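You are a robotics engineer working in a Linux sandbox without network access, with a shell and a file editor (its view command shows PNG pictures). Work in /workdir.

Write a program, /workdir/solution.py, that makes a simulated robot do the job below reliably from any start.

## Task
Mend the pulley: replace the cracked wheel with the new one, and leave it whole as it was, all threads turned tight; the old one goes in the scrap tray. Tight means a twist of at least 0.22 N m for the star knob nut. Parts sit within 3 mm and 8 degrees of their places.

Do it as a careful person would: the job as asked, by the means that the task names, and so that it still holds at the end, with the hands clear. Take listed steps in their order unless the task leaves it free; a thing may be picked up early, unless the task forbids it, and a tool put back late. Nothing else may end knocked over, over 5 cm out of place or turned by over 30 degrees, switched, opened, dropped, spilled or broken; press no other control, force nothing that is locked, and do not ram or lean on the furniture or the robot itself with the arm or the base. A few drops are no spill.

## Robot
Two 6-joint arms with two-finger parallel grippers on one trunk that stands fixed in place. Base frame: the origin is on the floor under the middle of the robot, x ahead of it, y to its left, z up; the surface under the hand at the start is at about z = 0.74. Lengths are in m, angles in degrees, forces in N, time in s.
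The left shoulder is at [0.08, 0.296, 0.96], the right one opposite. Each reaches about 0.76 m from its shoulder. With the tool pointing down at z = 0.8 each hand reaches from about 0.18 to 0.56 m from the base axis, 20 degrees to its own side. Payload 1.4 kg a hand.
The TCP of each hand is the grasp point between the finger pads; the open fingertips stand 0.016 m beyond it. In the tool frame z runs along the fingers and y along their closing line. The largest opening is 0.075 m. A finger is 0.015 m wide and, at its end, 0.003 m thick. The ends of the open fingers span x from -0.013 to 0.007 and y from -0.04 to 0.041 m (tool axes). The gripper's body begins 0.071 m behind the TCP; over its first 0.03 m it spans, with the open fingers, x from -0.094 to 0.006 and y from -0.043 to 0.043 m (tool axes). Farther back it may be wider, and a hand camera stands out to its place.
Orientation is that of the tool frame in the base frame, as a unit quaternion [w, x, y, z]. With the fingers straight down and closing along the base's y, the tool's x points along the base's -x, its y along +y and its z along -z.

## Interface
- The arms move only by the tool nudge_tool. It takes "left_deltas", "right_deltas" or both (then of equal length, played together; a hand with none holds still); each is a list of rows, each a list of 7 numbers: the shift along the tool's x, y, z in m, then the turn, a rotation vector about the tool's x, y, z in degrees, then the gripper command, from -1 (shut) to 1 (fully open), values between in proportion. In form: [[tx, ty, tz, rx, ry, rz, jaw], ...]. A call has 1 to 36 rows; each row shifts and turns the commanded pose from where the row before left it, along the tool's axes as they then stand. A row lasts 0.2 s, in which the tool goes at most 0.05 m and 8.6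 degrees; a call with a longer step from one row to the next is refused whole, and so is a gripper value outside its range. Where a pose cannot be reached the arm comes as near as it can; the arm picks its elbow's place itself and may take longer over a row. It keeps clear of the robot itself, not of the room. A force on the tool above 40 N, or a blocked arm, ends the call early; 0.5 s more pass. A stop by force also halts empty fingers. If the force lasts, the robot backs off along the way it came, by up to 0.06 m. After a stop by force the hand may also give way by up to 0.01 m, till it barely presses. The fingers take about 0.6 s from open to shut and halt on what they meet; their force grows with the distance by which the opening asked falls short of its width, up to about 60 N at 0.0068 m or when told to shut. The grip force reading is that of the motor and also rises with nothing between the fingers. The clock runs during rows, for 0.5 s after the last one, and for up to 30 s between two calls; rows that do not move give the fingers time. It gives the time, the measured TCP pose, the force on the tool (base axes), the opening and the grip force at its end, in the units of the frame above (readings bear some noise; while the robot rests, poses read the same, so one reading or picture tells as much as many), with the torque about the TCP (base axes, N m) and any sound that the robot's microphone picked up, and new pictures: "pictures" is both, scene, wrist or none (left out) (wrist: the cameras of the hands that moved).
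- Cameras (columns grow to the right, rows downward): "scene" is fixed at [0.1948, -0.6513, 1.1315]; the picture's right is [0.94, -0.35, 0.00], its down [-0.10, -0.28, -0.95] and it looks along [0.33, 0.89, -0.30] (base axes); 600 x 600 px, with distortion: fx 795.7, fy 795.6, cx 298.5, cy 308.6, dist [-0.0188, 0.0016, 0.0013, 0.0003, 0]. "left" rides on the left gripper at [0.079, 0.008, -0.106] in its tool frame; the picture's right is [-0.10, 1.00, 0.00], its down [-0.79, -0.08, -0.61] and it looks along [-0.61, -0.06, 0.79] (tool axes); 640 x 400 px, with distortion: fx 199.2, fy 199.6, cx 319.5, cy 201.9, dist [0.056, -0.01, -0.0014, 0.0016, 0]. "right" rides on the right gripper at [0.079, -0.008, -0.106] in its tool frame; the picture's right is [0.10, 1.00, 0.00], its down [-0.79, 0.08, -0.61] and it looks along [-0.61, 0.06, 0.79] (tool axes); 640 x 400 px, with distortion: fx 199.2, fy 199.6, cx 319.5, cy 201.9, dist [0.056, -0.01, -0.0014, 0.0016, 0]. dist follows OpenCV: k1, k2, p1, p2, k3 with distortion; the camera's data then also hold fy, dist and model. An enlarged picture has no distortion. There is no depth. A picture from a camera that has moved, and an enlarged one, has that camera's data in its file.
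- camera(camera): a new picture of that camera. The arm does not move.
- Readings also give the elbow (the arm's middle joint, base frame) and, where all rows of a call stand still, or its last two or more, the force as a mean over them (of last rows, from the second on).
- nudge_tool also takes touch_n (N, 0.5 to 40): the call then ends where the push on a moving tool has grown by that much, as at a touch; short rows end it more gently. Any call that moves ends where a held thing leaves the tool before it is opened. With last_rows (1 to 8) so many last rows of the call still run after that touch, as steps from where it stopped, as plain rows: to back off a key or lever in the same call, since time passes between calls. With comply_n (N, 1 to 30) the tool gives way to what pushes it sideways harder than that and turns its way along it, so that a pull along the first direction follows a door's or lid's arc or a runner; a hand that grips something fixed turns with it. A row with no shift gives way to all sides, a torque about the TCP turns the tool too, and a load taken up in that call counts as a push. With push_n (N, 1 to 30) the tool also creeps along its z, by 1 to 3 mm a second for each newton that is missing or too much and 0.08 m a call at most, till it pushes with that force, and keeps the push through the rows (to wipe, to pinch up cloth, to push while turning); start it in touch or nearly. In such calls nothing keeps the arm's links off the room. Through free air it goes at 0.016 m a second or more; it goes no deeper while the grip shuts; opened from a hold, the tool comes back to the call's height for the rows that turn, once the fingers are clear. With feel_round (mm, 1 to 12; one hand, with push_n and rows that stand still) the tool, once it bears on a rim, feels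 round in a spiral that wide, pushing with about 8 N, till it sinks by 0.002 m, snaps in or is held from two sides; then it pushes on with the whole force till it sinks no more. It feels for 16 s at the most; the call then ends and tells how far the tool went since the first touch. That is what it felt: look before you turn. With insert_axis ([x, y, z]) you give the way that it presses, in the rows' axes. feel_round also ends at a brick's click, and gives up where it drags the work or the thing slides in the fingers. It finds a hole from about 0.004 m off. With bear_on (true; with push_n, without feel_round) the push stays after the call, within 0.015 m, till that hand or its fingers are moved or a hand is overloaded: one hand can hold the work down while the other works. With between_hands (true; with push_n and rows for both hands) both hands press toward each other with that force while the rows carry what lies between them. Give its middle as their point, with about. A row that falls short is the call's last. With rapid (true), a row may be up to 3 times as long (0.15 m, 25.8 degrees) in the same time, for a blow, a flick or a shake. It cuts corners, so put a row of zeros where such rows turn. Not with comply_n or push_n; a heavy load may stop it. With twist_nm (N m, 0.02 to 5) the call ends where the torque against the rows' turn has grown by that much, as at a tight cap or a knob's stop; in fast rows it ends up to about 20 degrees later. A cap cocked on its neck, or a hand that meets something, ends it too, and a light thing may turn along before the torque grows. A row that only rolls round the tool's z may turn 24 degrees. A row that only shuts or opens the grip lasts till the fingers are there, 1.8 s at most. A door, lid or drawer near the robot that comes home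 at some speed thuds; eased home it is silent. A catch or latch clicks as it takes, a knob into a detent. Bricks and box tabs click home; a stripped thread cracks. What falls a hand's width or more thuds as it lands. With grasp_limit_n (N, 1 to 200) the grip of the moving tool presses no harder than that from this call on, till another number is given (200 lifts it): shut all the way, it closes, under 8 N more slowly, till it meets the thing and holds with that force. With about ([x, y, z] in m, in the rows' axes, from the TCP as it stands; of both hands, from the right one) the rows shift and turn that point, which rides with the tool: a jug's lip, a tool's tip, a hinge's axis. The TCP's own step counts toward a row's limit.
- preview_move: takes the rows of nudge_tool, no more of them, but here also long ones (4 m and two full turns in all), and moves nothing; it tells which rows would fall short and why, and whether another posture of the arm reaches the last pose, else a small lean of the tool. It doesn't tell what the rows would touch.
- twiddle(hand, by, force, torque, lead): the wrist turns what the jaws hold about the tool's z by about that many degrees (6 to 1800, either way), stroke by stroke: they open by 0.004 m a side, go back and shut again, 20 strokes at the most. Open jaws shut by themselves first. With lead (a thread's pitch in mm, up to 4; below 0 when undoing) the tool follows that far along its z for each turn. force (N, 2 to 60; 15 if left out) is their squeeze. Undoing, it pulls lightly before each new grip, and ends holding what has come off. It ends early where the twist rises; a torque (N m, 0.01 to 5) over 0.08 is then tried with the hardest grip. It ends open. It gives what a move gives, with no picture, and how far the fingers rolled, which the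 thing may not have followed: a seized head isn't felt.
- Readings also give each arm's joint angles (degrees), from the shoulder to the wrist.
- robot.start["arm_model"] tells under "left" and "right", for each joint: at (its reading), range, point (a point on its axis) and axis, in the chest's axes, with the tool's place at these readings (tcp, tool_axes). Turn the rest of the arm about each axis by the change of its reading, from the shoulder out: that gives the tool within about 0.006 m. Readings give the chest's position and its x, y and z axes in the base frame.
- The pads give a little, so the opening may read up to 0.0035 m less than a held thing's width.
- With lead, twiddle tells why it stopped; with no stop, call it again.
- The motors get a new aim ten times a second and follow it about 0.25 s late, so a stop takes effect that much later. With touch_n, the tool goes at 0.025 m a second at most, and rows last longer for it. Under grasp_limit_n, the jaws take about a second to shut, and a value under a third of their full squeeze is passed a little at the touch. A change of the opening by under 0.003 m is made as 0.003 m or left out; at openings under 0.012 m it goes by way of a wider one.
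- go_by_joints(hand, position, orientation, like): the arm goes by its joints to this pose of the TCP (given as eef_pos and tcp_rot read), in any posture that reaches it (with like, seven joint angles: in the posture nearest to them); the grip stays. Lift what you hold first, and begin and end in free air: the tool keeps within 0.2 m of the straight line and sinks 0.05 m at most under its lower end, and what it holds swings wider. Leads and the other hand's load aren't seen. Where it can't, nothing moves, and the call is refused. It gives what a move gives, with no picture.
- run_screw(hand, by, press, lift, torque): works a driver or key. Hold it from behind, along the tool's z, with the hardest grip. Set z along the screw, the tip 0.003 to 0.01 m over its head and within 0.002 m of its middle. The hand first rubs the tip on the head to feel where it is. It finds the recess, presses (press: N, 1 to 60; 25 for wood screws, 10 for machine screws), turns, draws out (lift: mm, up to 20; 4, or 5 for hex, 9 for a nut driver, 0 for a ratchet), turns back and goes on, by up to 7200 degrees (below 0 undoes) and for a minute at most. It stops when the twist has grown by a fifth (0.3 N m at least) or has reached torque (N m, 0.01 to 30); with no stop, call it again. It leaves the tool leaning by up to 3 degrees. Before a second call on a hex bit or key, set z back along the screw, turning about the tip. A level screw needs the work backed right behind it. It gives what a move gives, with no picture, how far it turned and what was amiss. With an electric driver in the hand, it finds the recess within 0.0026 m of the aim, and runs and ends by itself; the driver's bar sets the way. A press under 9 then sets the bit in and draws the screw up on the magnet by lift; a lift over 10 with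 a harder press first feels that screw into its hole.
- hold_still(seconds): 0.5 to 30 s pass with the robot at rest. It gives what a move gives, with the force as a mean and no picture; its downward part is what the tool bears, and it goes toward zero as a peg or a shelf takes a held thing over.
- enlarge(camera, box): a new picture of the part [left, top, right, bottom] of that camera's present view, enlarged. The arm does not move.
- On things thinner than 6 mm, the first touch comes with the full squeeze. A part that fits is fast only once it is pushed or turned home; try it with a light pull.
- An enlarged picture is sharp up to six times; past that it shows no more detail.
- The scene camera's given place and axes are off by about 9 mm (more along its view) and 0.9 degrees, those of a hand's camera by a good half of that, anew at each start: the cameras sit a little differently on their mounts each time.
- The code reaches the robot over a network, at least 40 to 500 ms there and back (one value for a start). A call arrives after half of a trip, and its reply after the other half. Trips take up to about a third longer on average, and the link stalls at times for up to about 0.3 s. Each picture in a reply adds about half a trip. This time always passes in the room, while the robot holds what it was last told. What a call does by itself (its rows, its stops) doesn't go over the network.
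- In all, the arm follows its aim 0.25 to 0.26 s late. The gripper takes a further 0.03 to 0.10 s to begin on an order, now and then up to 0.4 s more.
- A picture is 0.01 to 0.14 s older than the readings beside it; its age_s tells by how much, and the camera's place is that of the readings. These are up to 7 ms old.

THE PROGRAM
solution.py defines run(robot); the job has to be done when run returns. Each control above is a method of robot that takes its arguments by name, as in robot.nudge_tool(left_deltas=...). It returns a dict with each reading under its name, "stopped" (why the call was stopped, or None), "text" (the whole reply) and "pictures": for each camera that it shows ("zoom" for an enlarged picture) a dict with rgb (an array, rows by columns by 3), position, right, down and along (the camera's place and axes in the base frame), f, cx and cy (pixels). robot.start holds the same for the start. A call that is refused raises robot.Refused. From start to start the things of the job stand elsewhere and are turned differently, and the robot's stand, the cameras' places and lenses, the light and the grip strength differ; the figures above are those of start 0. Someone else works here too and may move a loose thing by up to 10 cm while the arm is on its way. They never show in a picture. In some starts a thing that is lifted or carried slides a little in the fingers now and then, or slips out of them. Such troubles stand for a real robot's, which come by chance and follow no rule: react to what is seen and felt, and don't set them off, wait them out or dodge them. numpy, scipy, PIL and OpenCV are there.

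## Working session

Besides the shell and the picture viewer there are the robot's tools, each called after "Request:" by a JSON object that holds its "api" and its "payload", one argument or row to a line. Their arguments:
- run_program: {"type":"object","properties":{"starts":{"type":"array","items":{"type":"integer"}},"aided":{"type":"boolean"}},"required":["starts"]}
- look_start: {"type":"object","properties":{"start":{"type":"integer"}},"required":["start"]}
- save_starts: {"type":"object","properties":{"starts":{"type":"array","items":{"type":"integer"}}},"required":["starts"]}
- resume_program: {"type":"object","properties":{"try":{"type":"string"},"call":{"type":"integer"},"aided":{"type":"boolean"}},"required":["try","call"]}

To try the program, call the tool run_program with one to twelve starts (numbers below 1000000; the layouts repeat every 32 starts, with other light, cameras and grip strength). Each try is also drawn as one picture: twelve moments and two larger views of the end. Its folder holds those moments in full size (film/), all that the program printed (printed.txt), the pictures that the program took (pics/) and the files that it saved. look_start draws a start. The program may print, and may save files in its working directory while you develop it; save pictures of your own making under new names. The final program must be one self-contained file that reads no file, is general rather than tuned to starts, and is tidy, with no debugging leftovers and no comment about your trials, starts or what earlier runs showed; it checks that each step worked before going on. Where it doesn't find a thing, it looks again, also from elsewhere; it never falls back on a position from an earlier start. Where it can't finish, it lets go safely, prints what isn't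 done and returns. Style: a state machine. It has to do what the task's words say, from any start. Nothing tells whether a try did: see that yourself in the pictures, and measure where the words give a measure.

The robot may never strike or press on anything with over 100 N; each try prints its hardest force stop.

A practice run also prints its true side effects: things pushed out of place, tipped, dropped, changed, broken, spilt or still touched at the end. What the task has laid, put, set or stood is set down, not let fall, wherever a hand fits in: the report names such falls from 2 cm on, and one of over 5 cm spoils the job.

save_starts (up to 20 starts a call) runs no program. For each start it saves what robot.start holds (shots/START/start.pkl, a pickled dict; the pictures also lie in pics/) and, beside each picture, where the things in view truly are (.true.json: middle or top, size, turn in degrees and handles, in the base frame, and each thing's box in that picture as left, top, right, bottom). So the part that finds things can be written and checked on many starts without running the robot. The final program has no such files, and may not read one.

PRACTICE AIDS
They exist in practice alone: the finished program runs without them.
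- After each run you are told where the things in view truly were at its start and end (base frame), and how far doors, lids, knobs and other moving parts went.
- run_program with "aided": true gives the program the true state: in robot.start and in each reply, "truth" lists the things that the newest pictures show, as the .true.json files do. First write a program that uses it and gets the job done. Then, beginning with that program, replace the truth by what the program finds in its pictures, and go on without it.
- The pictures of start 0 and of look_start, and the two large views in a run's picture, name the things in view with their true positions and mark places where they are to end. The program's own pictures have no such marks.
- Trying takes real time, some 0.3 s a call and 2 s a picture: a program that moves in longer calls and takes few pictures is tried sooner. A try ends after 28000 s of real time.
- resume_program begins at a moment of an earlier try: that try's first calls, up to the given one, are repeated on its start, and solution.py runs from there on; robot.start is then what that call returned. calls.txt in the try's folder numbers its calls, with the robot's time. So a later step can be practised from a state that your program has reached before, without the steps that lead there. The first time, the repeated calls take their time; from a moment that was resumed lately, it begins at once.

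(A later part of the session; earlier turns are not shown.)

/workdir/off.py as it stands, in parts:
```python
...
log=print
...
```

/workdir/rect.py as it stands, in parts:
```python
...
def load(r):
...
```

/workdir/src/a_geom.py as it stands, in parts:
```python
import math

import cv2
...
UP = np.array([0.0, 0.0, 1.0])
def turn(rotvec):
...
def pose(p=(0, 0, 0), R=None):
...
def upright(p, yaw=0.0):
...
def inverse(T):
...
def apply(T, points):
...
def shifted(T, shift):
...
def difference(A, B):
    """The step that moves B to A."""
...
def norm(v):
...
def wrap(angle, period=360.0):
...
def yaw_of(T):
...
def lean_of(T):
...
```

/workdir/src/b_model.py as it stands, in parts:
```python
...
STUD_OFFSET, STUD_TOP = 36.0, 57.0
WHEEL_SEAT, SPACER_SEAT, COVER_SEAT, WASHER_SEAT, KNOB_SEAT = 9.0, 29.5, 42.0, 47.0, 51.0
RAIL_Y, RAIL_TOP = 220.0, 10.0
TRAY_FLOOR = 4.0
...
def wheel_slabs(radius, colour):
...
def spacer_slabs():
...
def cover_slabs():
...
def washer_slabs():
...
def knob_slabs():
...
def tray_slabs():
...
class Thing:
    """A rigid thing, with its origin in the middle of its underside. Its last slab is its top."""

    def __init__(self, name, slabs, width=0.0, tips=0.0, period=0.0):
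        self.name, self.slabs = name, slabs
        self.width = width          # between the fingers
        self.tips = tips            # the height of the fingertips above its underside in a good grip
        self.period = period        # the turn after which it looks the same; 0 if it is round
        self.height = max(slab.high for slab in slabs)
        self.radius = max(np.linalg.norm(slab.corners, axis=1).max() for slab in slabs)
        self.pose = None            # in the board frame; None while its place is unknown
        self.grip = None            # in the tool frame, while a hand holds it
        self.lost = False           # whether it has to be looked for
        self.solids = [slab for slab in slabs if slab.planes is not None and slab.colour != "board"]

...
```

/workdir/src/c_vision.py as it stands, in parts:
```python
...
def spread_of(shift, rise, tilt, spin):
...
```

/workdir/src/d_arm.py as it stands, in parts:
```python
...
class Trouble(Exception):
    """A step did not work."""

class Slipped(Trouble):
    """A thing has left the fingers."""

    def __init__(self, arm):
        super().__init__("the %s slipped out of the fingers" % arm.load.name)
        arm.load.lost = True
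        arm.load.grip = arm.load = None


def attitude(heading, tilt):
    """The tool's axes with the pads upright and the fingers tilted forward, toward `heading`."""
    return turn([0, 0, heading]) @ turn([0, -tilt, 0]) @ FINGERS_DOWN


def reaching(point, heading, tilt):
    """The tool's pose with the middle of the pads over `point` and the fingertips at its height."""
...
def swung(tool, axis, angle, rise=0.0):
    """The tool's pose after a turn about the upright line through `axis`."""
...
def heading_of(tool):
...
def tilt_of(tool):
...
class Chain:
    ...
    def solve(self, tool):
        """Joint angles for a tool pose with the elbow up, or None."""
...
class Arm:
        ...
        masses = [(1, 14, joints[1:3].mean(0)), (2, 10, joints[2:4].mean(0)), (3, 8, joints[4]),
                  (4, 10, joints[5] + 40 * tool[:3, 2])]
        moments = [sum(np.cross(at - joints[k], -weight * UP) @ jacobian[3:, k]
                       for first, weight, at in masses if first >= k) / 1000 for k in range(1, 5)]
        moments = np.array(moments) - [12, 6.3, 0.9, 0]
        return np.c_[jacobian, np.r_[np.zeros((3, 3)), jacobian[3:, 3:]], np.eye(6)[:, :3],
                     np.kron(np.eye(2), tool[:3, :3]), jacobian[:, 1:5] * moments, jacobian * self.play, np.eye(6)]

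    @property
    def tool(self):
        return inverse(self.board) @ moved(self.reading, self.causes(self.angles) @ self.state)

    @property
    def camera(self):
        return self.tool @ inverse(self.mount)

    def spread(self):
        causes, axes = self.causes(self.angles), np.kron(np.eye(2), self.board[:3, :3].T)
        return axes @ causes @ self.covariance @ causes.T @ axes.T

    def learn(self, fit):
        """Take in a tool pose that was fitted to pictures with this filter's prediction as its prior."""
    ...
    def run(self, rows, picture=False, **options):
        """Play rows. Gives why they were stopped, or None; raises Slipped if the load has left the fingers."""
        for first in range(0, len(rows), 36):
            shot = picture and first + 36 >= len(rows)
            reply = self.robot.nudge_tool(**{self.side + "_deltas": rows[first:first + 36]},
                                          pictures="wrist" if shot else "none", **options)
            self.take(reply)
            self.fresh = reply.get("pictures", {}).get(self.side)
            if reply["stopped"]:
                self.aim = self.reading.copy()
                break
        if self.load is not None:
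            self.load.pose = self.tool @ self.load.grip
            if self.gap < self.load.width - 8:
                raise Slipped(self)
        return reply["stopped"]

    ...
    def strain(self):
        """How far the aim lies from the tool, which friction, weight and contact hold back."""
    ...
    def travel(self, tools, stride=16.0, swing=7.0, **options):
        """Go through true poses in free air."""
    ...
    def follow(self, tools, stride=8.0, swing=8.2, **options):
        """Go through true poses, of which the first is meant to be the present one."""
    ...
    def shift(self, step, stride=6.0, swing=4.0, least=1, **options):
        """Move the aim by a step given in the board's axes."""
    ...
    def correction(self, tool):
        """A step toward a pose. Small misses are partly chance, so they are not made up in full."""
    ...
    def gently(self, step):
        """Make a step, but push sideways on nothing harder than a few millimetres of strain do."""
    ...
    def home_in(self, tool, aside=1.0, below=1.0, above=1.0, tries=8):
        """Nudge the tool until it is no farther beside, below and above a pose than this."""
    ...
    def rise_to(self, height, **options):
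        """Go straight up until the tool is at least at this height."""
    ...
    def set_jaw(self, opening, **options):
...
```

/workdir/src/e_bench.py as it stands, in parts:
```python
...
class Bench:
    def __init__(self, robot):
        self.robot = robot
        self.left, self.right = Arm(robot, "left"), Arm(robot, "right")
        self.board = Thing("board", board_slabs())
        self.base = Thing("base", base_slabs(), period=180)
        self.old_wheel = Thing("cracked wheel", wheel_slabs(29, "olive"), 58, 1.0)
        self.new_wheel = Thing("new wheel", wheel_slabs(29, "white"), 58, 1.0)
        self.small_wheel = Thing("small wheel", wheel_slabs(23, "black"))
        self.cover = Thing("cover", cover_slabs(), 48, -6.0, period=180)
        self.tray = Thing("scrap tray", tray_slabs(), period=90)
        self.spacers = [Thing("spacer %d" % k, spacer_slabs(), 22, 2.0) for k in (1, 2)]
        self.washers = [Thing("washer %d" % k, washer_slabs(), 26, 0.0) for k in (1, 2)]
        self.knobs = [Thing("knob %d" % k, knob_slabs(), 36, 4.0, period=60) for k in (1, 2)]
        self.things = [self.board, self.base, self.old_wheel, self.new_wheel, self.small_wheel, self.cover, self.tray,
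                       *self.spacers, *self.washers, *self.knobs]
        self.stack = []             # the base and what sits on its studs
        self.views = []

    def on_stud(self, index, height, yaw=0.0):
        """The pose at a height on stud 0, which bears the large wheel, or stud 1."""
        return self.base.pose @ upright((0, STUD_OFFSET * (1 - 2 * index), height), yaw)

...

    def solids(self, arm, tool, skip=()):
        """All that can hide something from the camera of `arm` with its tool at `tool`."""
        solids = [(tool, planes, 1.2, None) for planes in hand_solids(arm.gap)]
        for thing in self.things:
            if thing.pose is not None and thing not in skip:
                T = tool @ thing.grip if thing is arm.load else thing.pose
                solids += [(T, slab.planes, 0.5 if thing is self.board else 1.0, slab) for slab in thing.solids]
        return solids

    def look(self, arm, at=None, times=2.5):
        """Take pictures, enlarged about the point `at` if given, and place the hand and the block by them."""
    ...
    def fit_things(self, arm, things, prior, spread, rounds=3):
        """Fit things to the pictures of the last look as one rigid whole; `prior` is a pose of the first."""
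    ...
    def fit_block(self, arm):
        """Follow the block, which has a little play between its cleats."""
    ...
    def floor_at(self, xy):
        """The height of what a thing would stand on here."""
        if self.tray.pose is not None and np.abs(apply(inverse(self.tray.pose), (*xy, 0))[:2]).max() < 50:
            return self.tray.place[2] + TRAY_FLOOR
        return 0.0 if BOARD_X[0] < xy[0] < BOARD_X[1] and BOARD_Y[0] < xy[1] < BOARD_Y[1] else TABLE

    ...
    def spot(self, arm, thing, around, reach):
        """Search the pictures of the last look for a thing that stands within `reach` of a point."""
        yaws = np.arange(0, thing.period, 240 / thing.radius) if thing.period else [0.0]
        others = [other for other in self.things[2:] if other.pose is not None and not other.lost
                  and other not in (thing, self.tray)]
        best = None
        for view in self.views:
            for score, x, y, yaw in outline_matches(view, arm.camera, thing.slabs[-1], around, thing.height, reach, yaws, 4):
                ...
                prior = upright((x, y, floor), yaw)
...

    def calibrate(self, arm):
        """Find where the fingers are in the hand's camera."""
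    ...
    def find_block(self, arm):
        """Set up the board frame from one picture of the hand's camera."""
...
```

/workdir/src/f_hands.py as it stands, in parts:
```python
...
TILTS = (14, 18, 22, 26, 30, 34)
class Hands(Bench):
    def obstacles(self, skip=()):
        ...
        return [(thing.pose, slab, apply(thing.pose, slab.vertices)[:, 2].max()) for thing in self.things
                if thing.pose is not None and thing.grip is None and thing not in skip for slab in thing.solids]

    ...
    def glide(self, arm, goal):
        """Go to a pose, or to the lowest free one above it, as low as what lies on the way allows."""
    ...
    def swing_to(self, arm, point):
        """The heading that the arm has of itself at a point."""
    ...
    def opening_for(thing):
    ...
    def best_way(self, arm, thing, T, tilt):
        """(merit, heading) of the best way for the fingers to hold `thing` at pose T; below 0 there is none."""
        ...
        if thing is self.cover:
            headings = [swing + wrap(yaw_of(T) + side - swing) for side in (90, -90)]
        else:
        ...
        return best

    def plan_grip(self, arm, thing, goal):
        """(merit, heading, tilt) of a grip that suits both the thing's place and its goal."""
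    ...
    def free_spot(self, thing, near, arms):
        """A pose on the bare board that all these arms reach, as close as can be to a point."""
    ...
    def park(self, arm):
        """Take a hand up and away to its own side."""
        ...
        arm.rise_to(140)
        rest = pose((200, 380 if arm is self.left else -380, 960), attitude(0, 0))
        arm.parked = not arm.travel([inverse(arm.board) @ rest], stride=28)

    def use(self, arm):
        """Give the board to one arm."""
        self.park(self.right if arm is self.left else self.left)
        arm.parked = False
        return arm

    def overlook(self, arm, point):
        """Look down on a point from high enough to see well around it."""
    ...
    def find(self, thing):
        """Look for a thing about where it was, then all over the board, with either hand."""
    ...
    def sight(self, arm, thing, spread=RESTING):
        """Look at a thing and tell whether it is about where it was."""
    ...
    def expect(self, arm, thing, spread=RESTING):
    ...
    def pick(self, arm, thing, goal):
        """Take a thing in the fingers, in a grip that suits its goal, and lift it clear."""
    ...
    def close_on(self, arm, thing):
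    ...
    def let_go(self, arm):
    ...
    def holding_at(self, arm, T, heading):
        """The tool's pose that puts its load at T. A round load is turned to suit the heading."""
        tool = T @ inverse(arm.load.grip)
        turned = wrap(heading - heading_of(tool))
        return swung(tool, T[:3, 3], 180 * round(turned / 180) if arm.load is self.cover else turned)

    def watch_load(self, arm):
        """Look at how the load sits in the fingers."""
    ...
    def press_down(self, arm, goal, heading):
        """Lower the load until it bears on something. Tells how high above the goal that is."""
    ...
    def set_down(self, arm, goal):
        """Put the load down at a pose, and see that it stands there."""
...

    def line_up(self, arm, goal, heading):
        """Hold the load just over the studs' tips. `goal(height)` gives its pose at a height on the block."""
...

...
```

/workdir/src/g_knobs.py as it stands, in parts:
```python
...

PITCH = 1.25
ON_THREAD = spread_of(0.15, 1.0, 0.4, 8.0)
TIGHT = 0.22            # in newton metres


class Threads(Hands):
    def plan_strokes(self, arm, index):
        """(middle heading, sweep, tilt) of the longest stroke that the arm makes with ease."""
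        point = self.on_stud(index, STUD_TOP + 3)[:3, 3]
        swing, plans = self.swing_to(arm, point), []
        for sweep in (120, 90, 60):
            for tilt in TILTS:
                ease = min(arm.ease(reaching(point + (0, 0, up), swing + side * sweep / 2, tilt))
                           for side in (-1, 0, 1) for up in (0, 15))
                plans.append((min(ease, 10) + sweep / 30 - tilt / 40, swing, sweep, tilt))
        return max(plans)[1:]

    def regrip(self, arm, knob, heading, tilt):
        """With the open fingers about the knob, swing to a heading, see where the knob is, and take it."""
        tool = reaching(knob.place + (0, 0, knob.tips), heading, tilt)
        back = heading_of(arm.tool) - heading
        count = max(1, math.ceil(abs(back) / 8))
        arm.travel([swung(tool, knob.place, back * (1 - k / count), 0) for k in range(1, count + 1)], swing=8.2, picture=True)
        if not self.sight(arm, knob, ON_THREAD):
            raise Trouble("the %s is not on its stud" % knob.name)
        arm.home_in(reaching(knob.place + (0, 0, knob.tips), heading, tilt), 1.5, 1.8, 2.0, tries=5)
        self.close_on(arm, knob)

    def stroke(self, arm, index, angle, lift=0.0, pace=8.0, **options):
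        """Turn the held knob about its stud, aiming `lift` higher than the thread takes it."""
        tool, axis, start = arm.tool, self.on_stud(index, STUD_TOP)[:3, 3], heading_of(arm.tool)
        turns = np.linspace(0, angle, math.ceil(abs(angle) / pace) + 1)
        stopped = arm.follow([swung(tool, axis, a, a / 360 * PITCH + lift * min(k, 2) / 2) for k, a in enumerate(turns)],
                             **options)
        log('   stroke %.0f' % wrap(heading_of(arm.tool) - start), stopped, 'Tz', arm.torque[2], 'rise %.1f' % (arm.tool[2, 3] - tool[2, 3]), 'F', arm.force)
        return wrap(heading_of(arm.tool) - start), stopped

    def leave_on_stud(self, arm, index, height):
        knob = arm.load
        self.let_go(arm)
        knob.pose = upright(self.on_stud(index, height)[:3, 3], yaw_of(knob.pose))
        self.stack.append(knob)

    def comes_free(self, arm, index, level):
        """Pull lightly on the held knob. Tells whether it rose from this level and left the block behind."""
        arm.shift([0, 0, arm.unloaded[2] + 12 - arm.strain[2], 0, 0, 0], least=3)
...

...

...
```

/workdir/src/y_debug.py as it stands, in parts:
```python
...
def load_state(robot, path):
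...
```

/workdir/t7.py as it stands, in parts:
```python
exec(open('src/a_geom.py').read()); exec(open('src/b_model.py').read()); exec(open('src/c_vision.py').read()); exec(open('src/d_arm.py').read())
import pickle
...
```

```bash
cd /workdir && cut -c1-150 runs/022_start3/log.txt | grep -v "   gap" | head -150; tail -5 runs/022_start3/printed.txt
```

```text
pick knob 1 left merit 9.5 heading 34 tilt 18
   sight knob 1 0.85 238 [-74.86 170.47  -0.03] lean 0.1
   sight knob 1 0.84 242 [-74.87 170.45  -0.06] lean 0.1
   sight knob 1 0.81 250 [-74.65 170.57  -0.06] lean 0.2
   at [-1.01 -0.43 -1.44  0.2   0.28 -0.19] F [ 0.1  0.1 -1.5]
   gripped 0.79 [-0.04 -0.19 -0.04 -0.72  0.79 -0.42]
   load 0.89 212 [-75.93 170.91   9.99] change [-0.07  0.01 -0.07 -0.03  0.25  0.46]
STATE kp0.pkl call 601
   load 0.91 212 [ 3.84 39.93 76.15] change [-0.01  0.02  0.    0.06  0.05  0.06]
   load 0.89 212 [ 0.11 36.57 64.51] change [ 0.   -0.01 -0.01  0.05 -0.06  0.05]
   down [ 0.32 36.48 56.89] F [-2.5  1.2  1.8] strain [-1.73 -6.78 -6.18]
   down [ 0.39 36.44 56.56] F [-1.3  0.7  1.9] strain [-2.05 -7.11 -9.3 ]
   down [ 0.29 36.5  56.26] F [-1.9  0.4  3.5] strain [ -2.33  -7.72 -12.29]
   down [ 0.18 35.94 55.7 ] F [-3.3  1.4  6.7] strain [ -3.26  -9.16 -14.99]
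   stroke -119 None Tz 0.04 rise 0.1 F [-5.5  1.8  3.7]
   pull 9.7 [-3.2  1.6 -0.6]
   block 0.87 [ 0.42 -0.74 -0.41 -0.26 -0.86  1.08]
   load 0.90 224 [ 0.85 39.5  69.46] change [-0.34 -0.52 -0.74 -4.55  5.48  0.57]
   load 0.88 224 [-1.76 36.25 63.48] change [-0.03  0.02 -0.02 -0.02  0.07 -0.03]
   down [ 0.2  36.35 55.03] F [-1.5  2.3  1.3] strain [-2.59 -7.61 -3.54]
   down [ 0.38 35.79 54.97] F [ 1.7 -0.8  2.7] strain [-3.46 -7.05 -6.54]
   stroke -120 None Tz 0.08 rise -1.3 F [-6.4  2.7  1.8]
   pull 0.8 [-2.8  1.1 -3.9]
   (look 0.90 496 [-0.59 -1.92  0.36  0.01 -0.18 -0.08] )
   sight knob 1 0.79 242 [-0.4  36.49 55.13] lean 0.6
   stroke -119 None Tz 0.1 rise -0.7 F [-4.2  1.3 -0.1]
STATE weak1.pkl call 641
   sight knob 1 0.61 240 [ 1.07 36.52 55.16] lean 0.1
   stroke -120 None Tz 0.09 rise -0.8 F [-1.7  0.2  1.8]
   sight knob 1 0.72 242 [ 0.5  36.41 54.34] lean 0.3
   stroke -120 None Tz 0.07 rise -0.3 F [-4.1  1.   0.5]
   sight knob 1 0.76 242 [ 0.78 36.49 53.92] lean 0.6
   stroke -120 None Tz 0.08 rise -0.2 F [ 5.8 -1.3  0.2]
   sight knob 1 0.75 244 [ 1.02 36.54 53.44] lean 0.6
   stroke -119 None Tz 0.13 rise -1.2 F [-7.7  2.7  0.2]
   sight knob 1 0.76 242 [ 0.64 36.39 53.05] lean 0.6
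   stroke -120 None Tz 0.07 rise -1.4 F [-3.5  1.9 -0.7]
   sight knob 1 0.77 238 [ 0.52 36.29 52.72] lean 0.5
   stroke -120 None Tz 0.01 rise -0.8 F [-5.   1.4  0.2]
   (look 0.81 495 [ 0.4   2.11 -0.08  0.15  0.    0.18] )
   sight knob 1 0.73 258 [ 0.48 36.36 52.6 ] lean 0.3
   stroke -120 None Tz 0.08 rise -0.3 F [-5.5  2.7  1.5]
   sight knob 1 0.76 258 [ 0.63 36.19 51.85] lean 0.5
   stroke -120 None Tz 0.04 rise -0.2 F [ 6.6 -2.6  2.1]
   sight knob 1 0.69 258 [ 1.25 36.16 51.38] lean 0.3
   stroke -120 None Tz 0.06 rise -0.6 F [-8.6  2.9  0.6]
   sight knob 1 0.74 256 [ 0.88 36.11 50.81] lean 0.3
   stroke -120 None Tz 0.09 rise -1.6 F [-7.1  2.7  0. ]
   sight knob 1 0.77 256 [ 0.67 35.86 50.54] lean 0.3
   !! call 724 stopped in row 6 (left hand): the torque grew by the amount asked; the commanded pose is now the measured one None
   stroke -19 stopped in row 6 (left hand): the torque grew by the amount asked; the commanded pose is now the measured one Tz -0.02 rise -0.5 F [-0.6
   sight knob 1 0.71 276 [ 0.47 36.28 50.65] lean 0.1
   stroke -0 None Tz 0.33 rise 0.2 F [-1.4 -2.3 -0.3]
      twist 0.25 idle 0.10
   stroke -2 None Tz 0.3 rise -0.5 F [-1.8 -0.3 -0.3]
      twist 0.21 idle 0.10
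   stroke -2 None Tz 0.46 rise 0.6 F [ 5.3 -4.2  0.3]
      twist 0.39 idle 0.10
   stroke -2 None Tz 0.32 rise -0.6 F [-1.9 -0.1 -0.6]
      twist 0.22 idle 0.10
   stroke -2 None Tz 0.37 rise 0.4 F [ 1.  -2.   0.4]
      twist 0.29 idle 0.10
   stroke -2 None Tz 0.49 rise -0.3 F [-4.9  1.   0. ]
      twist 0.39 idle 0.10
   stroke -2 None Tz 0.49 rise 0.1 F [-0.3 -1.1  0.2]
      twist 0.40 idle 0.10
   stroke -2 None Tz 0.48 rise 0.0 F [-5.8  1.4 -0.1]
      twist 0.38 idle 0.10
   stroke -2 None Tz 0.53 rise 0.2 F [ 2.4 -2.3 -0.4]
      twist 0.44 idle 0.10
   stroke -2 None Tz 0.46 rise -0.1 F [-7.   1.6  0. ]
      twist 0.36 idle 0.10
   stroke -2 None Tz 0.54 rise 0.5 F [ 3.3 -2.8 -0.4]
      twist 0.46 idle 0.10
star knob [506. 106. 810.] y-47 t0 | star knob [427. 187. 759.] y-38 t0
STATE kt0.pkl call 743
pick knob 2 left merit 9.9 heading -19 tilt 18
   sight knob 2 0.91 258 [-78.36 117.28  -0.04] lean 0.1
   sight knob 2 0.90 258 [-78.2  117.1   -0.05] lean 0.1
   sight knob 2 0.82 272 [-78.06 117.1   -0.07] lean 0.1
   at [-0.6   0.63 -0.9  -0.18  0.18  0.36] F [ 0.4  0.5 -0.1]
   gripped 0.83 [ 0.28 -0.13 -0.06  0.12  0.55 -0.03]
   load 0.85 242 [-77.53 117.47   8.84] change [-0.    0.06 -0.04  0.1   0.12 -0.33]
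STATE kp1.pkl call 761
   load 0.80 244 [  0.16 -36.66  75.45] change [-0.01  0.09  0.03  0.09  0.44  0.1 ]
   load 0.78 236 [ -0.28 -36.42  65.48] change [ 0.06 -0.02  0.06 -0.03 -0.22  0.09]
   down [ -0.35 -35.97  57.14] F [ 5.5 -4.7  2.1] strain [ 0.73  0.62 -4.02]
   down [ -0.05 -35.75  56.63] F [ 2.4 -3.4  2.9] strain [ 0.14  0.41 -7.18]
   down [ -0.47 -35.63  55.54] F [-4.8  2.9  1.9] strain [ 0.34  0.73 -9.72]
   down [ -0.16 -35.34  55.49] F [-1.7  0.5  3.7] strain [  0.13   0.61 -12.62]
   down [ -0.13 -35.58  55.41] F [ 2.4 -3.3  6.8] strain [  0.     0.92 -15.62]
   stroke -119 None Tz 0.08 rise -0.3 F [-3.1  0.5  3.7]
   pull 1.9 [ 0.8 -1.2 -4.4]
   sight knob 2 0.79 250 [ -0.36 -35.38  55.34] lean 0.6
   stroke -120 None Tz 0.05 rise -1.0 F [-9.4  5.  -0.3]
   sight knob 2 0.81 252 [ -0.31 -35.44  54.97] lean 0.6
   stroke -120 None Tz 0.08 rise -0.5 F [-6.2  3.4  0.1]
   sight knob 2 0.79 252 [ -0.29 -35.51  54.55] lean 0.5
   stroke -120 None Tz 0.09 rise 0.2 F [-0.3  0.7 -0.9]
   sight knob 2 0.76 250 [ -0.35 -35.56  54.09] lean 0.6
   stroke -120 None Tz 0.08 rise -1.2 F [-6.4  3.2  0.2]
   sight knob 2 0.79 252 [ -0.32 -35.79  53.67] lean 0.6
   stroke -120 None Tz 0.05 rise -0.2 F [-4.8  3.9  1. ]
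   sight knob 2 0.74 252 [ -0.38 -35.86  53.27] lean 0.6
   stroke -120 None Tz 0.07 rise -0.8 F [-6.1  3.   0.2]
   sight knob 2 0.78 252 [ -0.38 -35.87  52.88] lean 0.6
   stroke -120 None Tz 0.08 rise -0.9 F [-8.2  3.8 -0.4]
   (look 0.89 563 [-1.64 -2.11 -0.63  0.2  -0.04 -0.2 ] )
   sight knob 2 0.77 252 [ -0.34 -35.9   52.48] lean 0.6
   stroke -120 None Tz 0.05 rise 1.3 F [ 9.9 -6.   0.4]
   sight knob 2 0.77 252 [ -0.33 -35.89  52.04] lean 0.5
   stroke -120 None Tz 0.03 rise -0.2 F [ 2.1 -0.1 -0.1]
   sight knob 2 0.78 250 [ -0.35 -36.04  51.59] lean 0.5
   stroke -120 None Tz 0.13 rise -0.5 F [-6.1  3.   0.2]
   sight knob 2 0.77 248 [ -0.36 -36.16  51.13] lean 0.3
   stroke -119 None Tz 0.13 rise -1.2 F [-4.5  2.1  0.1]
   sight knob 2 0.79 248 [ -0.42 -36.36  50.75] lean 0.3
   !! call 860 stopped in row 4 (left hand): the torque grew by the amount asked; the commanded pose is now the measured one None
   stroke -10 stopped in row 4 (left hand): the torque grew by the amount asked; the commanded pose is now the measured one Tz -0.06 rise 0.2 F [-0.9 
STATE weak2.pkl call 863
   sight knob 2 0.63 274 [  0.15 -36.82  51.88] lean 0.1
   stroke -1 None Tz 0.28 rise 0.4 F [ 1.1 -3.6  2. ]
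      twist 0.20 idle 0.10
   stroke -1 None Tz 0.35 rise -0.7 F [-7.6  2.9  0.4]
      twist 0.25 idle 0.10
   stroke -2 None Tz 0.26 rise 0.3 F [-0.9  0.3  0.2]
      twist 0.16 idle 0.10
   stroke -2 None Tz 0.29 rise -0.0 F [-3.   1.   0.3]
      twist 0.19 idle 0.10
   stroke -2 None Tz 0.37 rise -0.1 F [-4.7  2.5  0.1]
      twist 0.27 idle 0.10
   stroke -2 None Tz 0.4 rise 0.2 F [-0.9 -0.9  1.4]
      twist 0.31 idle 0.10
   stroke -2 None Tz 0.6 rise 0.1 F [-8.4  2.8  0.4]
      twist 0.51 idle 0.10
   stroke -2 None Tz 0.48 rise 0.2 F [ 0.3 -0.5  2. ]
      twist 0.39 idle 0.10
   stroke -2 None Tz 0.6 rise 0.4 F [ 3.5 -4.2  0.6]
      twist 0.51 idle 0.10
star knob [505. 105. 810.] y-47 t0 | star knob [505.  33. 810.] y-7 t0
STATE kt1.pkl call 876
```

View /workdir/runs/022_start3/film.png

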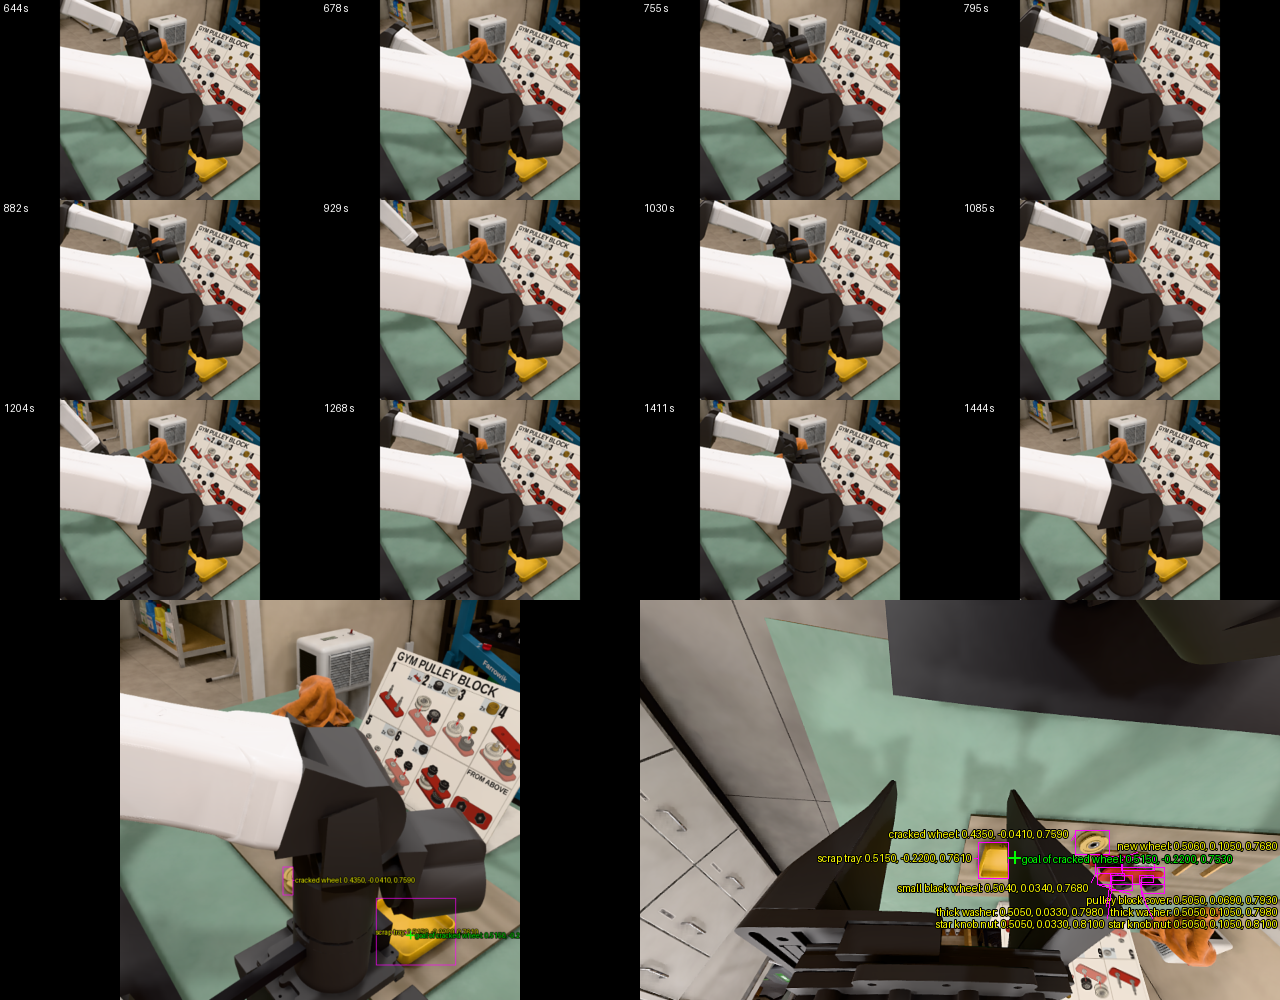

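```bash
cd /workdir
python3 - <<'EOF'
def sub(p,a,b):
    s=open(p).read(); assert a in s,(p,a); open(p,'w').write(s.replace(a,b))
def between(p,a,b,new):
    s=open(p).read(); i=s.index(a); j=s.index(b,i) if b else len(s); open(p,'w').write(s[:i]+new+s[j:])
sub('src/a_geom.py','import math\n','import collections\nimport enum\nimport math\n')
between('src/d_arm.py','class Slipped','def attitude','')
sub('src/d_arm.py','raises Slipped if the load','raises Trouble if the load')
sub('src/d_arm.py','''                raise Slipped(self)
''','''                thing, self.load = self.load, None
                thing.grip, thing.lost = None, True
                raise Trouble("the %s slipped out of the fingers" % thing.name)
''')
sub('src/b_model.py','''    def __init__(self, name, slabs, width=0.0, tips=0.0, period=0.0):
        self.name, self.slabs = name, slabs
''','''    def __init__(self, name, slabs, stud=None, seat=0.0, width=0.0, tips=0.0, period=0.0):
        self.name, self.slabs = name, slabs
        self.stud, self.seat = stud, seat   # where it belongs on the block: on which stud, and how high
''')
sub('src/b_model.py','''    @property
    def place(self):''','''    @property
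    def known(self):
        return self.pose is not None and not self.lost

    @property
    def place(self):''')
between('src/e_bench.py','        self.old_wheel = Thing','        self.things =','''        self.old_wheel = Thing("cracked wheel", wheel_slabs(29, "olive"), 0, WHEEL_SEAT, 58, 1.0)
        self.new_wheel = Thing("new wheel", wheel_slabs(29, "white"), 0, WHEEL_SEAT, 58, 1.0)
        self.small_wheel = Thing("small wheel", wheel_slabs(23, "black"), 1, WHEEL_SEAT)
        self.cover = Thing("cover", cover_slabs(), None, COVER_SEAT, 48, -6.0, period=180)
        self.tray = Thing("scrap tray", tray_slabs(), period=90)
        self.spacers = [Thing("spacer %d" % (k + 1), spacer_slabs(), k, SPACER_SEAT, 22, 2.0) for k in (0, 1)]
        self.washers = [Thing("washer %d" % (k + 1), washer_slabs(), k, WASHER_SEAT, 26, 0.0) for k in (0, 1)]
        self.knobs = [Thing("knob %d" % (k + 1), knob_slabs(), k, KNOB_SEAT, 36, 4.0, period=60) for k in (0, 1)]
''')
between('src/e_bench.py','    def on_stud','    def solids','''    def mounted(self, thing, height=None):
        """The pose of a part on its stud, at its seat unless another height is given. Stud 0 bears the large wheel."""
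        along = 0.0 if thing.stud is None else STUD_OFFSET * (1 - 2 * thing.stud)
        return self.base.pose @ pose((0, along, thing.seat if height is None else height))

    def assume_whole(self, yaw=0.0):
        self.board.pose, self.base.pose = np.eye(4), upright((0, 0, 0), yaw)
        self.stack = [self.base, self.old_wheel, self.small_wheel, self.cover, *self.spacers, *self.washers, *self.knobs]
        for thing in self.stack[1:]:
            thing.pose = self.mounted(thing)

''')
sub('src/e_bench.py','if thing.pose is not None and thing not in skip:','if thing.known and thing not in skip:')
sub('src/e_bench.py','if self.tray.pose is not None and np.abs','if self.tray.known and np.abs')
sub('src/e_bench.py','''if other.pose is not None and not other.lost
                  and other not in (thing, self.tray)]''','''if other.known and other not in (thing, self.tray)]''')
sub('src/f_hands.py','if thing.pose is not None and thing.grip is None and thing not in skip','if thing.known and thing.grip is None and thing not in skip')
sub('src/f_hands.py','''            headings = [swing + wrap(yaw_of(T) + side - swing) for side in (90, -90)]''','''            headings = [swing + wrap(yaw_of(T) - yaw_of(self.base.pose) - 90 - swing)]''')
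sub('src/f_hands.py','''        turned = wrap(heading - heading_of(tool))
        return swung(tool, T[:3, 3], 180 * round(turned / 180) if arm.load is self.cover else turned)''','''        return tool if arm.load is self.cover else swung(tool, T[:3, 3], wrap(heading - heading_of(tool)))''')
sub('src/f_hands.py','''        rest = pose((200, 380 if arm is self.left else -380, 960), attitude(0, 0))
        arm.parked = not arm.travel([inverse(arm.board) @ rest], stride=28)''','''        sign = 1 if arm is self.left else -1
        way = [pose((290, sign * 300, 930), attitude(0, 0)), pose((160, sign * 470, 900), attitude(sign * 55, 0))]
        arm.parked = not arm.travel([inverse(arm.board) @ tool for tool in way], stride=28)''')
sub('src/f_hands.py','''        self.park(self.right if arm is self.left else self.left)
        arm.parked = False
''','''        self.park(self.right if arm is self.left else self.left)
        if arm.parked:
            arm.parked = False
            arm.travel([inverse(arm.board) @ pose((290, 300 if arm is self.left else -300, 930), attitude(0, 0))], stride=28)
''')
between('src/f_hands.py','    def line_up',None,'''    def line_up(self, arm, heading):
        """Hold the load just over the tip of its stud."""
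        self.glide(arm, self.holding_at(arm, self.mounted(arm.load, STUD_TOP + 12), heading))
        for height, aside in ((STUD_TOP + 7, 2.0), (STUD_TOP + 3, 1.0)):
            self.watch_load(arm)
            self.fit_block(arm)
            arm.home_in(self.holding_at(arm, self.mounted(arm.load, height), heading), aside, 2.0, 2.0)

    def feel_on(self, arm, heading, seat):
        """Lower the load along its stud. Where it is held up, see how far it is off, and feel about for the hole."""
        trials = [(0, 0), (1.2, 0), (-1.2, 0), (0, 1.0), (0, -1.0), (2.2, 0), (-2.2, 0)]
        aside = np.zeros(3)
        for _ in range(12):
            above = self.press_down(arm, shifted(self.mounted(arm.load, seat), aside), heading)
            if above < 1.5 and seat < STUD_TOP - 5:
                return True
            self.watch_load(arm)
            self.fit_block(arm)
            miss = difference(self.mounted(arm.load, seat), arm.load.pose)[:3] + aside
            log('   held up %.1f' % above, 'miss', miss, 'aside', aside)
            if miss[2] > -1.2:
                return True
            if norm(miss[:2]) < 0.7:
                if not trials:
                    break
                aside = turn([0, 0, heading]) @ (*trials.pop(0), 0)
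            step = arm.correction(self.holding_at(arm, shifted(self.mounted(arm.load, seat), aside), heading))
            step[2] = 2.0
            arm.gently(step)
        return False

    def slip_on(self, arm):
        """Put the load on the block, down to its seat, and see that it sits there."""
        thing = arm.load
        _, heading = self.best_way(arm, thing, self.mounted(thing), tilt_of(arm.tool))
        for _ in range(2):
            self.line_up(arm, heading)
            if self.feel_on(arm, heading, thing.seat):
                break
        else:
            raise Trouble("the %s does not go on" % thing.name)
        self.let_go(arm)
        thing.pose = self.mounted(thing)
        self.stack.append(thing)
        arm.rise_to(STUD_TOP + 28, picture=True)
        self.expect(arm, thing, ON_STUD)
        log('   seated', difference(thing.pose, self.mounted(thing)))
        if not self.seated(thing):
            raise Trouble("the %s does not sit right" % thing.name)
        thing.pose = upright((*thing.place[:2], thing.seat), yaw_of(thing.pose))

    def seated(self, thing):
        miss = difference(thing.pose, self.mounted(thing))
        return thing in self.stack and norm(miss[:2]) < 2.5 and abs(miss[2]) < 2.0 and lean_of(thing.pose) < 5
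''')
sub('src/e_bench.py','HELD = ','ON_STUD = spread_of(0.5, 1.5, 1.5, 1.0)\nHELD = ')
between('src/g_knobs.py','class Threads',None,'''class Threads(Hands):
    def plan_strokes(self, arm, knob):
        """(middle heading, sweep, tilt) of the longest stroke that the arm makes with ease."""
        point = self.mounted(knob, STUD_TOP + 3)[:3, 3]
        swing, plans = self.swing_to(arm, point), []
        for sweep in (120, 90, 60):
            for tilt in TILTS:
                ease = min(arm.ease(reaching(point + (0, 0, up), swing + side * sweep / 2, tilt))
                           for side in (-1, 0, 1) for up in (0, 15))
                plans.append((min(ease, 10) + sweep / 30 - tilt / 40, swing, sweep, tilt))
        return max(plans)[1:]

    def reach_around(self, arm, knob, heading, tilt):
        """Bring the open fingers to the top of a knob on its stud, unless they are about it already."""
        if norm(arm.tool[:3, 3] - knob.middle) > 20:
            arm.set_jaw(self.opening_for(knob))
            self.glide(arm, reaching(knob.place + (0, 0, knob.height + 15), heading, tilt))
            self.sight(arm, knob, ON_THREAD + spread_of(0, 0, 0, 15))
            arm.home_in(reaching(knob.place + (0, 0, knob.height + 2), heading, tilt), 1.5, 3.0, 3.0)

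    def regrip(self, arm, knob, heading, tilt):
        """With the open fingers about the knob, swing to a heading, see where the knob is, and take it."""
        tool = reaching(knob.place + (0, 0, knob.tips), heading, tilt)
        back = wrap(heading_of(arm.tool) - heading)
        count = max(1, math.ceil(abs(back) / 8))
        arm.travel([swung(tool, knob.place, back * (1 - k / count), 0) for k in range(1, count + 1)], swing=8.2, picture=True)
        self.expect(arm, knob, ON_THREAD)
        arm.home_in(reaching(knob.place + (0, 0, knob.tips), heading, tilt), 1.5, 1.8, 2.0, tries=5)
        self.close_on(arm, knob)

    def stroke(self, arm, angle, lift=0.0, pace=8.0, **options):
        """Turn the held knob about its stud, aiming `lift` higher than the thread takes it."""
        tool, axis = arm.tool, self.mounted(arm.load)[:3, 3]
        turns = np.linspace(0, angle, math.ceil(abs(angle) / pace) + 1)
        stopped = arm.follow([swung(tool, axis, a, a / 360 * PITCH + lift * min(k, 2) / 2) for k, a in enumerate(turns)],
                             **options)
        turned = wrap(heading_of(arm.tool) - heading_of(tool))
        log('   stroke %.0f' % turned, bool(stopped), 'Tz', arm.torque[2], 'rise %.1f' % (arm.tool[2, 3] - tool[2, 3]), 'F', arm.force)
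        return turned, stopped

    def leave_on_stud(self, arm, height):
        knob = arm.load
        self.let_go(arm)
        knob.pose = upright(self.mounted(knob, height)[:3, 3], yaw_of(knob.pose))
        self.stack.append(knob)

    def comes_free(self, arm, level):
        """Pull lightly on the held knob. Tells whether the hand rose from this level and left the block behind."""
        arm.shift([0, 0, arm.unloaded[2] + 12 - arm.strain[2], 0, 0, 0], least=3)
        log('   pull %.1f' % (arm.tool[2, 3] - level), arm.force)
        if arm.tool[2, 3] > level + 3.5:
            foot = self.mounted(arm.load, 0.0)[:3, 3]
            self.look(arm, foot + COVER_SEAT * UP, 2.0)
            fit = self.fit_things(arm, [self.base, self.cover], self.base.pose, spread_of(0.7, 2.0, 2.0, 0.6))
            log('   block %.2f' % fit.support, difference(fit.pose, self.base.pose))
            if apply(fit.pose @ inverse(self.base.pose), foot)[2] < 2:
                return True
        arm.shift([0, 0, arm.unloaded[2] - arm.strain[2], 0, 0, 0], least=2)
        return False

    def unscrew(self, arm, knob):
        """Turn a knob off its stud; it ends in the fingers."""
        middle, sweep, tilt = self.plan_strokes(arm, knob)
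        log('unscrew', knob.name, middle, sweep, tilt)
        self.reach_around(arm, knob, middle - sweep / 2, tilt)
        for _ in range(2400 // sweep):
            self.regrip(arm, knob, middle - sweep / 2, tilt)
            height, level = knob.place[2], arm.tool[2, 3]
            near_end = height + sweep / 360 * PITCH > THREAD_END - 0.3
            turned, _ = self.stroke(arm, sweep, 6.0 if near_end else 0.0, twist_nm=0.45)
            if near_end and self.comes_free(arm, level):
                return
            self.leave_on_stud(arm, height + turned / 360 * PITCH)
        raise Trouble("the %s does not come off" % knob.name)

    def start_thread(self, arm):
        """Set the held knob on its stud and turn it until the thread holds it."""
        middle, sweep, _ = self.plan_strokes(arm, arm.load)
        for _ in range(4):
            self.line_up(arm, middle + sweep / 2)
            self.feel_on(arm, middle + sweep / 2, THREAD_END - 0.3)
            level = arm.tool[2, 3]
            self.stroke(arm, -sweep, twist_nm=0.25)
            if not self.comes_free(arm, level):
                return self.leave_on_stud(arm, THREAD_END)
        raise Trouble("the %s does not take the thread" % arm.load.name)

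    def twist(self, arm):
        """The torque about the stud with which the hand drives the held knob home, joint friction included."""
        lever = (arm.tool[:3, 3] - self.mounted(arm.load)[:3, 3]) @ arm.board[:3, :3].T / 1000
        return arm.torque[2] + np.cross(lever, arm.force)[2]

    def screw_down(self, arm, knob):
        """Run a knob down its thread and turn it tight."""
        middle, sweep, tilt = self.plan_strokes(arm, knob)
        self.reach_around(arm, knob, middle + sweep / 2, tilt)
        idle = [0.1]
        for _ in range(2400 // sweep):
            self.regrip(arm, knob, middle + sweep / 2, tilt)
            height = knob.place[2]
            turned, stopped = self.stroke(arm, -sweep, pace=4.0 if height < KNOB_SEAT + 1.3 else 8.0, twist_nm=0.25)
            height += turned / 360 * PITCH
            if not stopped and height > KNOB_SEAT + 1:
                idle.append(self.twist(arm))
            self.leave_on_stud(arm, height)
            if stopped and height < KNOB_SEAT + 1.2:
                self.regrip(arm, knob, middle + 25, tilt)
                tight = self.tighten(arm, np.median(idle))
                self.leave_on_stud(arm, KNOB_SEAT)
                if tight:
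                    return
        raise Trouble("the %s does not come tight" % knob.name)

    def tighten(self, arm, idle):
        """Turn on in small steps until the twist is well over the least that counts as tight."""
        twists = [0.0, 0.0]
        for _ in range(24):
            self.stroke(arm, -2.0)
            twists.append(self.twist(arm) - idle)
            log('      twist %.2f idle %.2f' % (twists[-1], idle))
            if min(twists[-3:]) > 1.5 * TIGHT and np.mean(twists[-3:]) > 1.9 * TIGHT:
                return True
        return False
''')
sub('src/g_knobs.py','PITCH = 1.25\n','PITCH = 1.25\nTHREAD_END = 55.4       # the height of a knob that has only just taken the thread\n')
EOF
cat > src/h_job.py <<'EOF'


# ----------------------------------------------------------------------------------------------
# The job as a state machine
# ----------------------------------------------------------------------------------------------

class State(enum.Enum):
    """Each state is carried out by the method of its name, which gives the next state."""

    SURVEY = "find the block, the new wheel and the scrap tray"
    KNOBS_OFF = "unscrew the knobs"
    STRIP = "take off the washers, the cover and the spacer"
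    SCRAP = "put the cracked wheel in the scrap tray"
    REBUILD = "put on the new wheel, the spacer, the cover and the washers"
    KNOBS_ON = "screw the knobs on tight"
    INSPECT = "check the result"
    RECOVER = "take stock after trouble"
    GIVE_UP = "let go safely"
    DONE = "done"


STEPS = list(State)[:7]
MOST_FAILURES = 8
SURVEY_POSES = {"left": [((400, 170, 930), -15), ((380, 290, 950), 0), ((380, 40, 950), -35), ((330, 170, 980), -15)],
                "right": [((410, -70, 930), 40), ((380, -170, 950), 25), ((360, 20, 950), 50), ((330, -100, 980), 35)]}
PARTS_ROW = np.array([-75.0, 100.0])


class Job(Threads):
    def __init__(self, robot):
        super().__init__(robot)
        self.step = State.SURVEY        # the step in hand, to which RECOVER goes back
        self.tight = []

    def run(self):
        state, failures = State.SURVEY, collections.Counter()
        while state is not State.DONE:
            if state in STEPS:
                self.step = state
            log('==', state.name)
            try:
                state = getattr(self, state.name.lower())()
            except (Trouble, self.robot.Refused, np.linalg.LinAlgError) as trouble:
                print("%s: %s" % (state.name, trouble))
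                log('!!TROUBLE', state.name, trouble)
                failures[self.step] += 1
                if state is State.GIVE_UP:
                    return
                state = State.RECOVER if failures[self.step] < MOST_FAILURES else State.GIVE_UP

    def survey(self):
        self.assume_whole()
        self.meet_board(self.right)
        self.overlook(self.right, (0, -80))
        self.overlook(self.right, (10, -220))
        for thing in (self.tray, self.new_wheel):
            self.spot(self.right, thing, (10, -220), 150)
        self.meet_board(self.left)
        for point in ((-20, 60), (20, 0)):
            self.overlook(self.left, point)
            self.fit_block(self.left)
        self.assume_whole(max((0, 180), key=self.wheels_match))
        self.fit_block(self.left)
        for thing in (self.tray, self.new_wheel):
            if not thing.known:
                self.find(thing)
        return State.KNOBS_OFF

    def meet_board(self, arm):
        """Let an arm find its own fingers and the block."""
        self.use(arm)
        for place, heading in SURVEY_POSES[arm.side]:
            arm.travel([inverse(arm.board) @ pose(place, attitude(heading, 22))])
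            if self.calibrate(arm) and self.find_block(arm):
                log('met', arm.side, arm.board[:3, 3])
                return
        raise Trouble("the %s hand does not see the block" % arm.side)

    def wheels_match(self, yaw):
        """How well the last look agrees with the block lying this way round."""
        self.assume_whole(yaw)
        wheels = [self.old_wheel, self.small_wheel]
        support = self.fit_things(self.left, wheels, self.old_wheel.pose, spread_of(0.7, 0.2, 0.2, 0.1)).support
        log('way', yaw, support)
        return support

    def knobs_off(self):
        for knob in self.knobs:
            if knob in self.stack:
                self.unscrew(self.use(self.left), knob)
                self.set_down(self.left, self.free_spot(knob, PARTS_ROW, [self.left]))
        return State.STRIP

    def strip(self):
        for thing in (*self.washers, self.cover, self.spacers[0]):
            if thing in self.stack:
                rails = upright((0, RAIL_Y, RAIL_TOP), yaw_of(self.base.pose))
                self.move(self.left, thing, rails if thing is self.cover else self.free_spot(thing, PARTS_ROW, [self.left]))
        return State.SCRAP

    def move(self, arm, thing, goal):
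        self.pick(self.use(arm), thing, goal)
        self.set_down(arm, goal)

    def bring_within_reach(self, thing, goal, arms):
        """One of `arms` that can take a thing to a goal; if none can, the other arm first hands it over on the board."""
        merits = [self.plan_grip(arm, thing, goal)[0] for arm in arms]
        log('reach', thing.name, merits)
        if max(merits) > 3:
            return arms[int(np.argmax(merits))]
        taker = max(arms, key=lambda arm: self.best_way(arm, thing, goal, TILTS[3])[0])
        giver = self.left if taker is self.right else self.right
        self.move(giver, thing, self.free_spot(thing, thing.place, [giver, taker]))
        return taker

    def in_tray(self):
        return self.tray.pose @ pose((0, 0, TRAY_FLOOR))

    def scrapped(self):
        return np.abs(apply(inverse(self.in_tray()), self.old_wheel.place)).max() < 28

    def scrap(self):
        wheel = self.old_wheel
        if not self.scrapped():
            arm = self.bring_within_reach(wheel, self.in_tray(), [self.left, self.right])
            self.pick(self.use(arm), wheel, self.in_tray())
            _, heading = self.best_way(arm, wheel, self.in_tray(), tilt_of(arm.tool))
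            self.glide(arm, self.holding_at(arm, shifted(self.in_tray(), (0, 0, 36)), heading))
            self.expect(arm, self.tray)
            self.set_down(arm, self.in_tray())
        return State.REBUILD

    def fetch(self, thing):
        """Get a part into the left hand."""
        self.bring_within_reach(thing, self.mounted(thing), [self.left])
        self.pick(self.use(self.left), thing, self.mounted(thing))

    def rebuild(self):
        for thing in (self.new_wheel, self.spacers[0], self.cover, *self.washers):
            if not self.seated(thing):
                self.fetch(thing)
                self.slip_on(self.left)
        return State.KNOBS_ON

    def knobs_on(self):
        for knob in self.knobs:
            if knob not in self.stack:
                self.fetch(knob)
                self.start_thread(self.left)
            if knob not in self.tight:
                self.screw_down(self.use(self.left), knob)
                self.tight.append(knob)
        return State.INSPECT

    def inspect(self):
        self.overlook(self.use(self.left), self.base.place)
        self.fit_block(self.left)
        for knob in self.knobs:
            self.expect(self.left, knob, ON_THREAD)
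            if not self.seated(knob):
                self.tight.remove(knob)
                raise Trouble("the %s is not down on its washer" % knob.name)
        self.overlook(self.use(self.right), self.tray.place)
        self.expect(self.right, self.tray)
        self.expect(self.right, self.old_wheel)
        if not self.scrapped():
            return State.SCRAP
        self.park(self.right)
        print("The pulley is mended, its knobs are tight and the cracked wheel lies in the scrap tray.")
        return State.DONE

    def recover(self):
        if self.step is State.SURVEY:
            return State.SURVEY
        for arm in (self.left, self.right):
            if not arm.parked:
                self.back_off(arm)
        for thing in self.things:
            if thing.lost:
                self.find(thing)
        return State.SCRAP if self.step is State.INSPECT else self.step

    def back_off(self, arm):
        """Get a hand empty and above everything."""
        thing = arm.load
        if thing in self.knobs and norm(thing.place - self.mounted(thing, THREAD_END - 1.5)[:3, 3]) < 4.5:
            if not self.comes_free(arm, arm.tool[2, 3]):
                self.leave_on_stud(arm, thing.place[2])
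        if arm.load is not None:
            rails = upright((0, RAIL_Y, RAIL_TOP), yaw_of(self.base.pose))
            self.set_down(arm, rails if thing is self.cover else self.free_spot(thing, thing.place, [arm]))
        arm.rise_to(STUD_TOP + 50)

    def give_up(self):
        print("Not done: %s." % "; ".join(step.value for step in STEPS[STEPS.index(self.step):]))
        for arm in (self.left, self.right):
            if not arm.parked:
                self.back_off(arm)
                self.park(arm)
        return State.DONE


def run(robot):
    Job(robot).run()
EOF
cat > t22.py <<'EOF'
exec(open('/workdir/off.py').read())
b=load_state(None,'/workdir/runs/022_start3/kt1.pkl')
for arm,sign in ((b.left,1),(b.right,-1)):
    for T in [pose((290, sign * 300, 930), attitude(0, 0)), pose((160, sign * 470, 900), attitude(sign * 55, 0))]+[pose(p,attitude(h,22)) for p,h in SURVEY_POSES[arm.side]]:
        print(arm.side,T[:3,3],arm.chain.ease(T),arm.chain.solve(T))
EOF
python3 t22.py
```

```text
left [290. 300. 930.] 23.985412635627995 [ -0.03   1.57 114.41  64.01  90.    -0.02]
left [160. 470. 900.] 30.95623196950602 [-58.75  -3.72 126.67  57.04  90.    -3.74]
left [400. 170. 930.] 39.91869102156631 [ 21.28  10.4  104.84  42.88  92.35   5.83]
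left [380. 290. 950.] 41.62004487258033 [  1.9    0.2  111.43  46.38  90.71   1.76]
left [380.  40. 950.] 31.31630659543577 [39.31 20.26 87.63 50.16 91.61  4.  ]
left [330. 170. 980.] 34.15636815841 [ 26.52  -4.58 109.14  53.84  94.29  10.7 ]
right [ 290. -300.  930.] 23.994457966559395 [  0.03   1.58 114.41  64.01  90.     0.03]
right [ 160. -470.  900.] 30.967816748262344 [-58.7   -3.75 126.71  57.03  90.    -3.71]
right [410. -70. 930.] 32.211840370853345 [32.98 22.26 89.42 46.46 87.37 -6.52]
right [ 380. -170.  950.] 40.34132029529507 [ 21.95   5.66 105.68  46.68  88.85  -2.83]
right [360.  20. 950.] 26.98626924762737 [46.71 26.38 78.97 52.68 88.76 -3.05]
right [ 330. -100.  980.] 34.731785806054205 [ 36.67   3.13 101.6   53.27  90.62   1.54]
```

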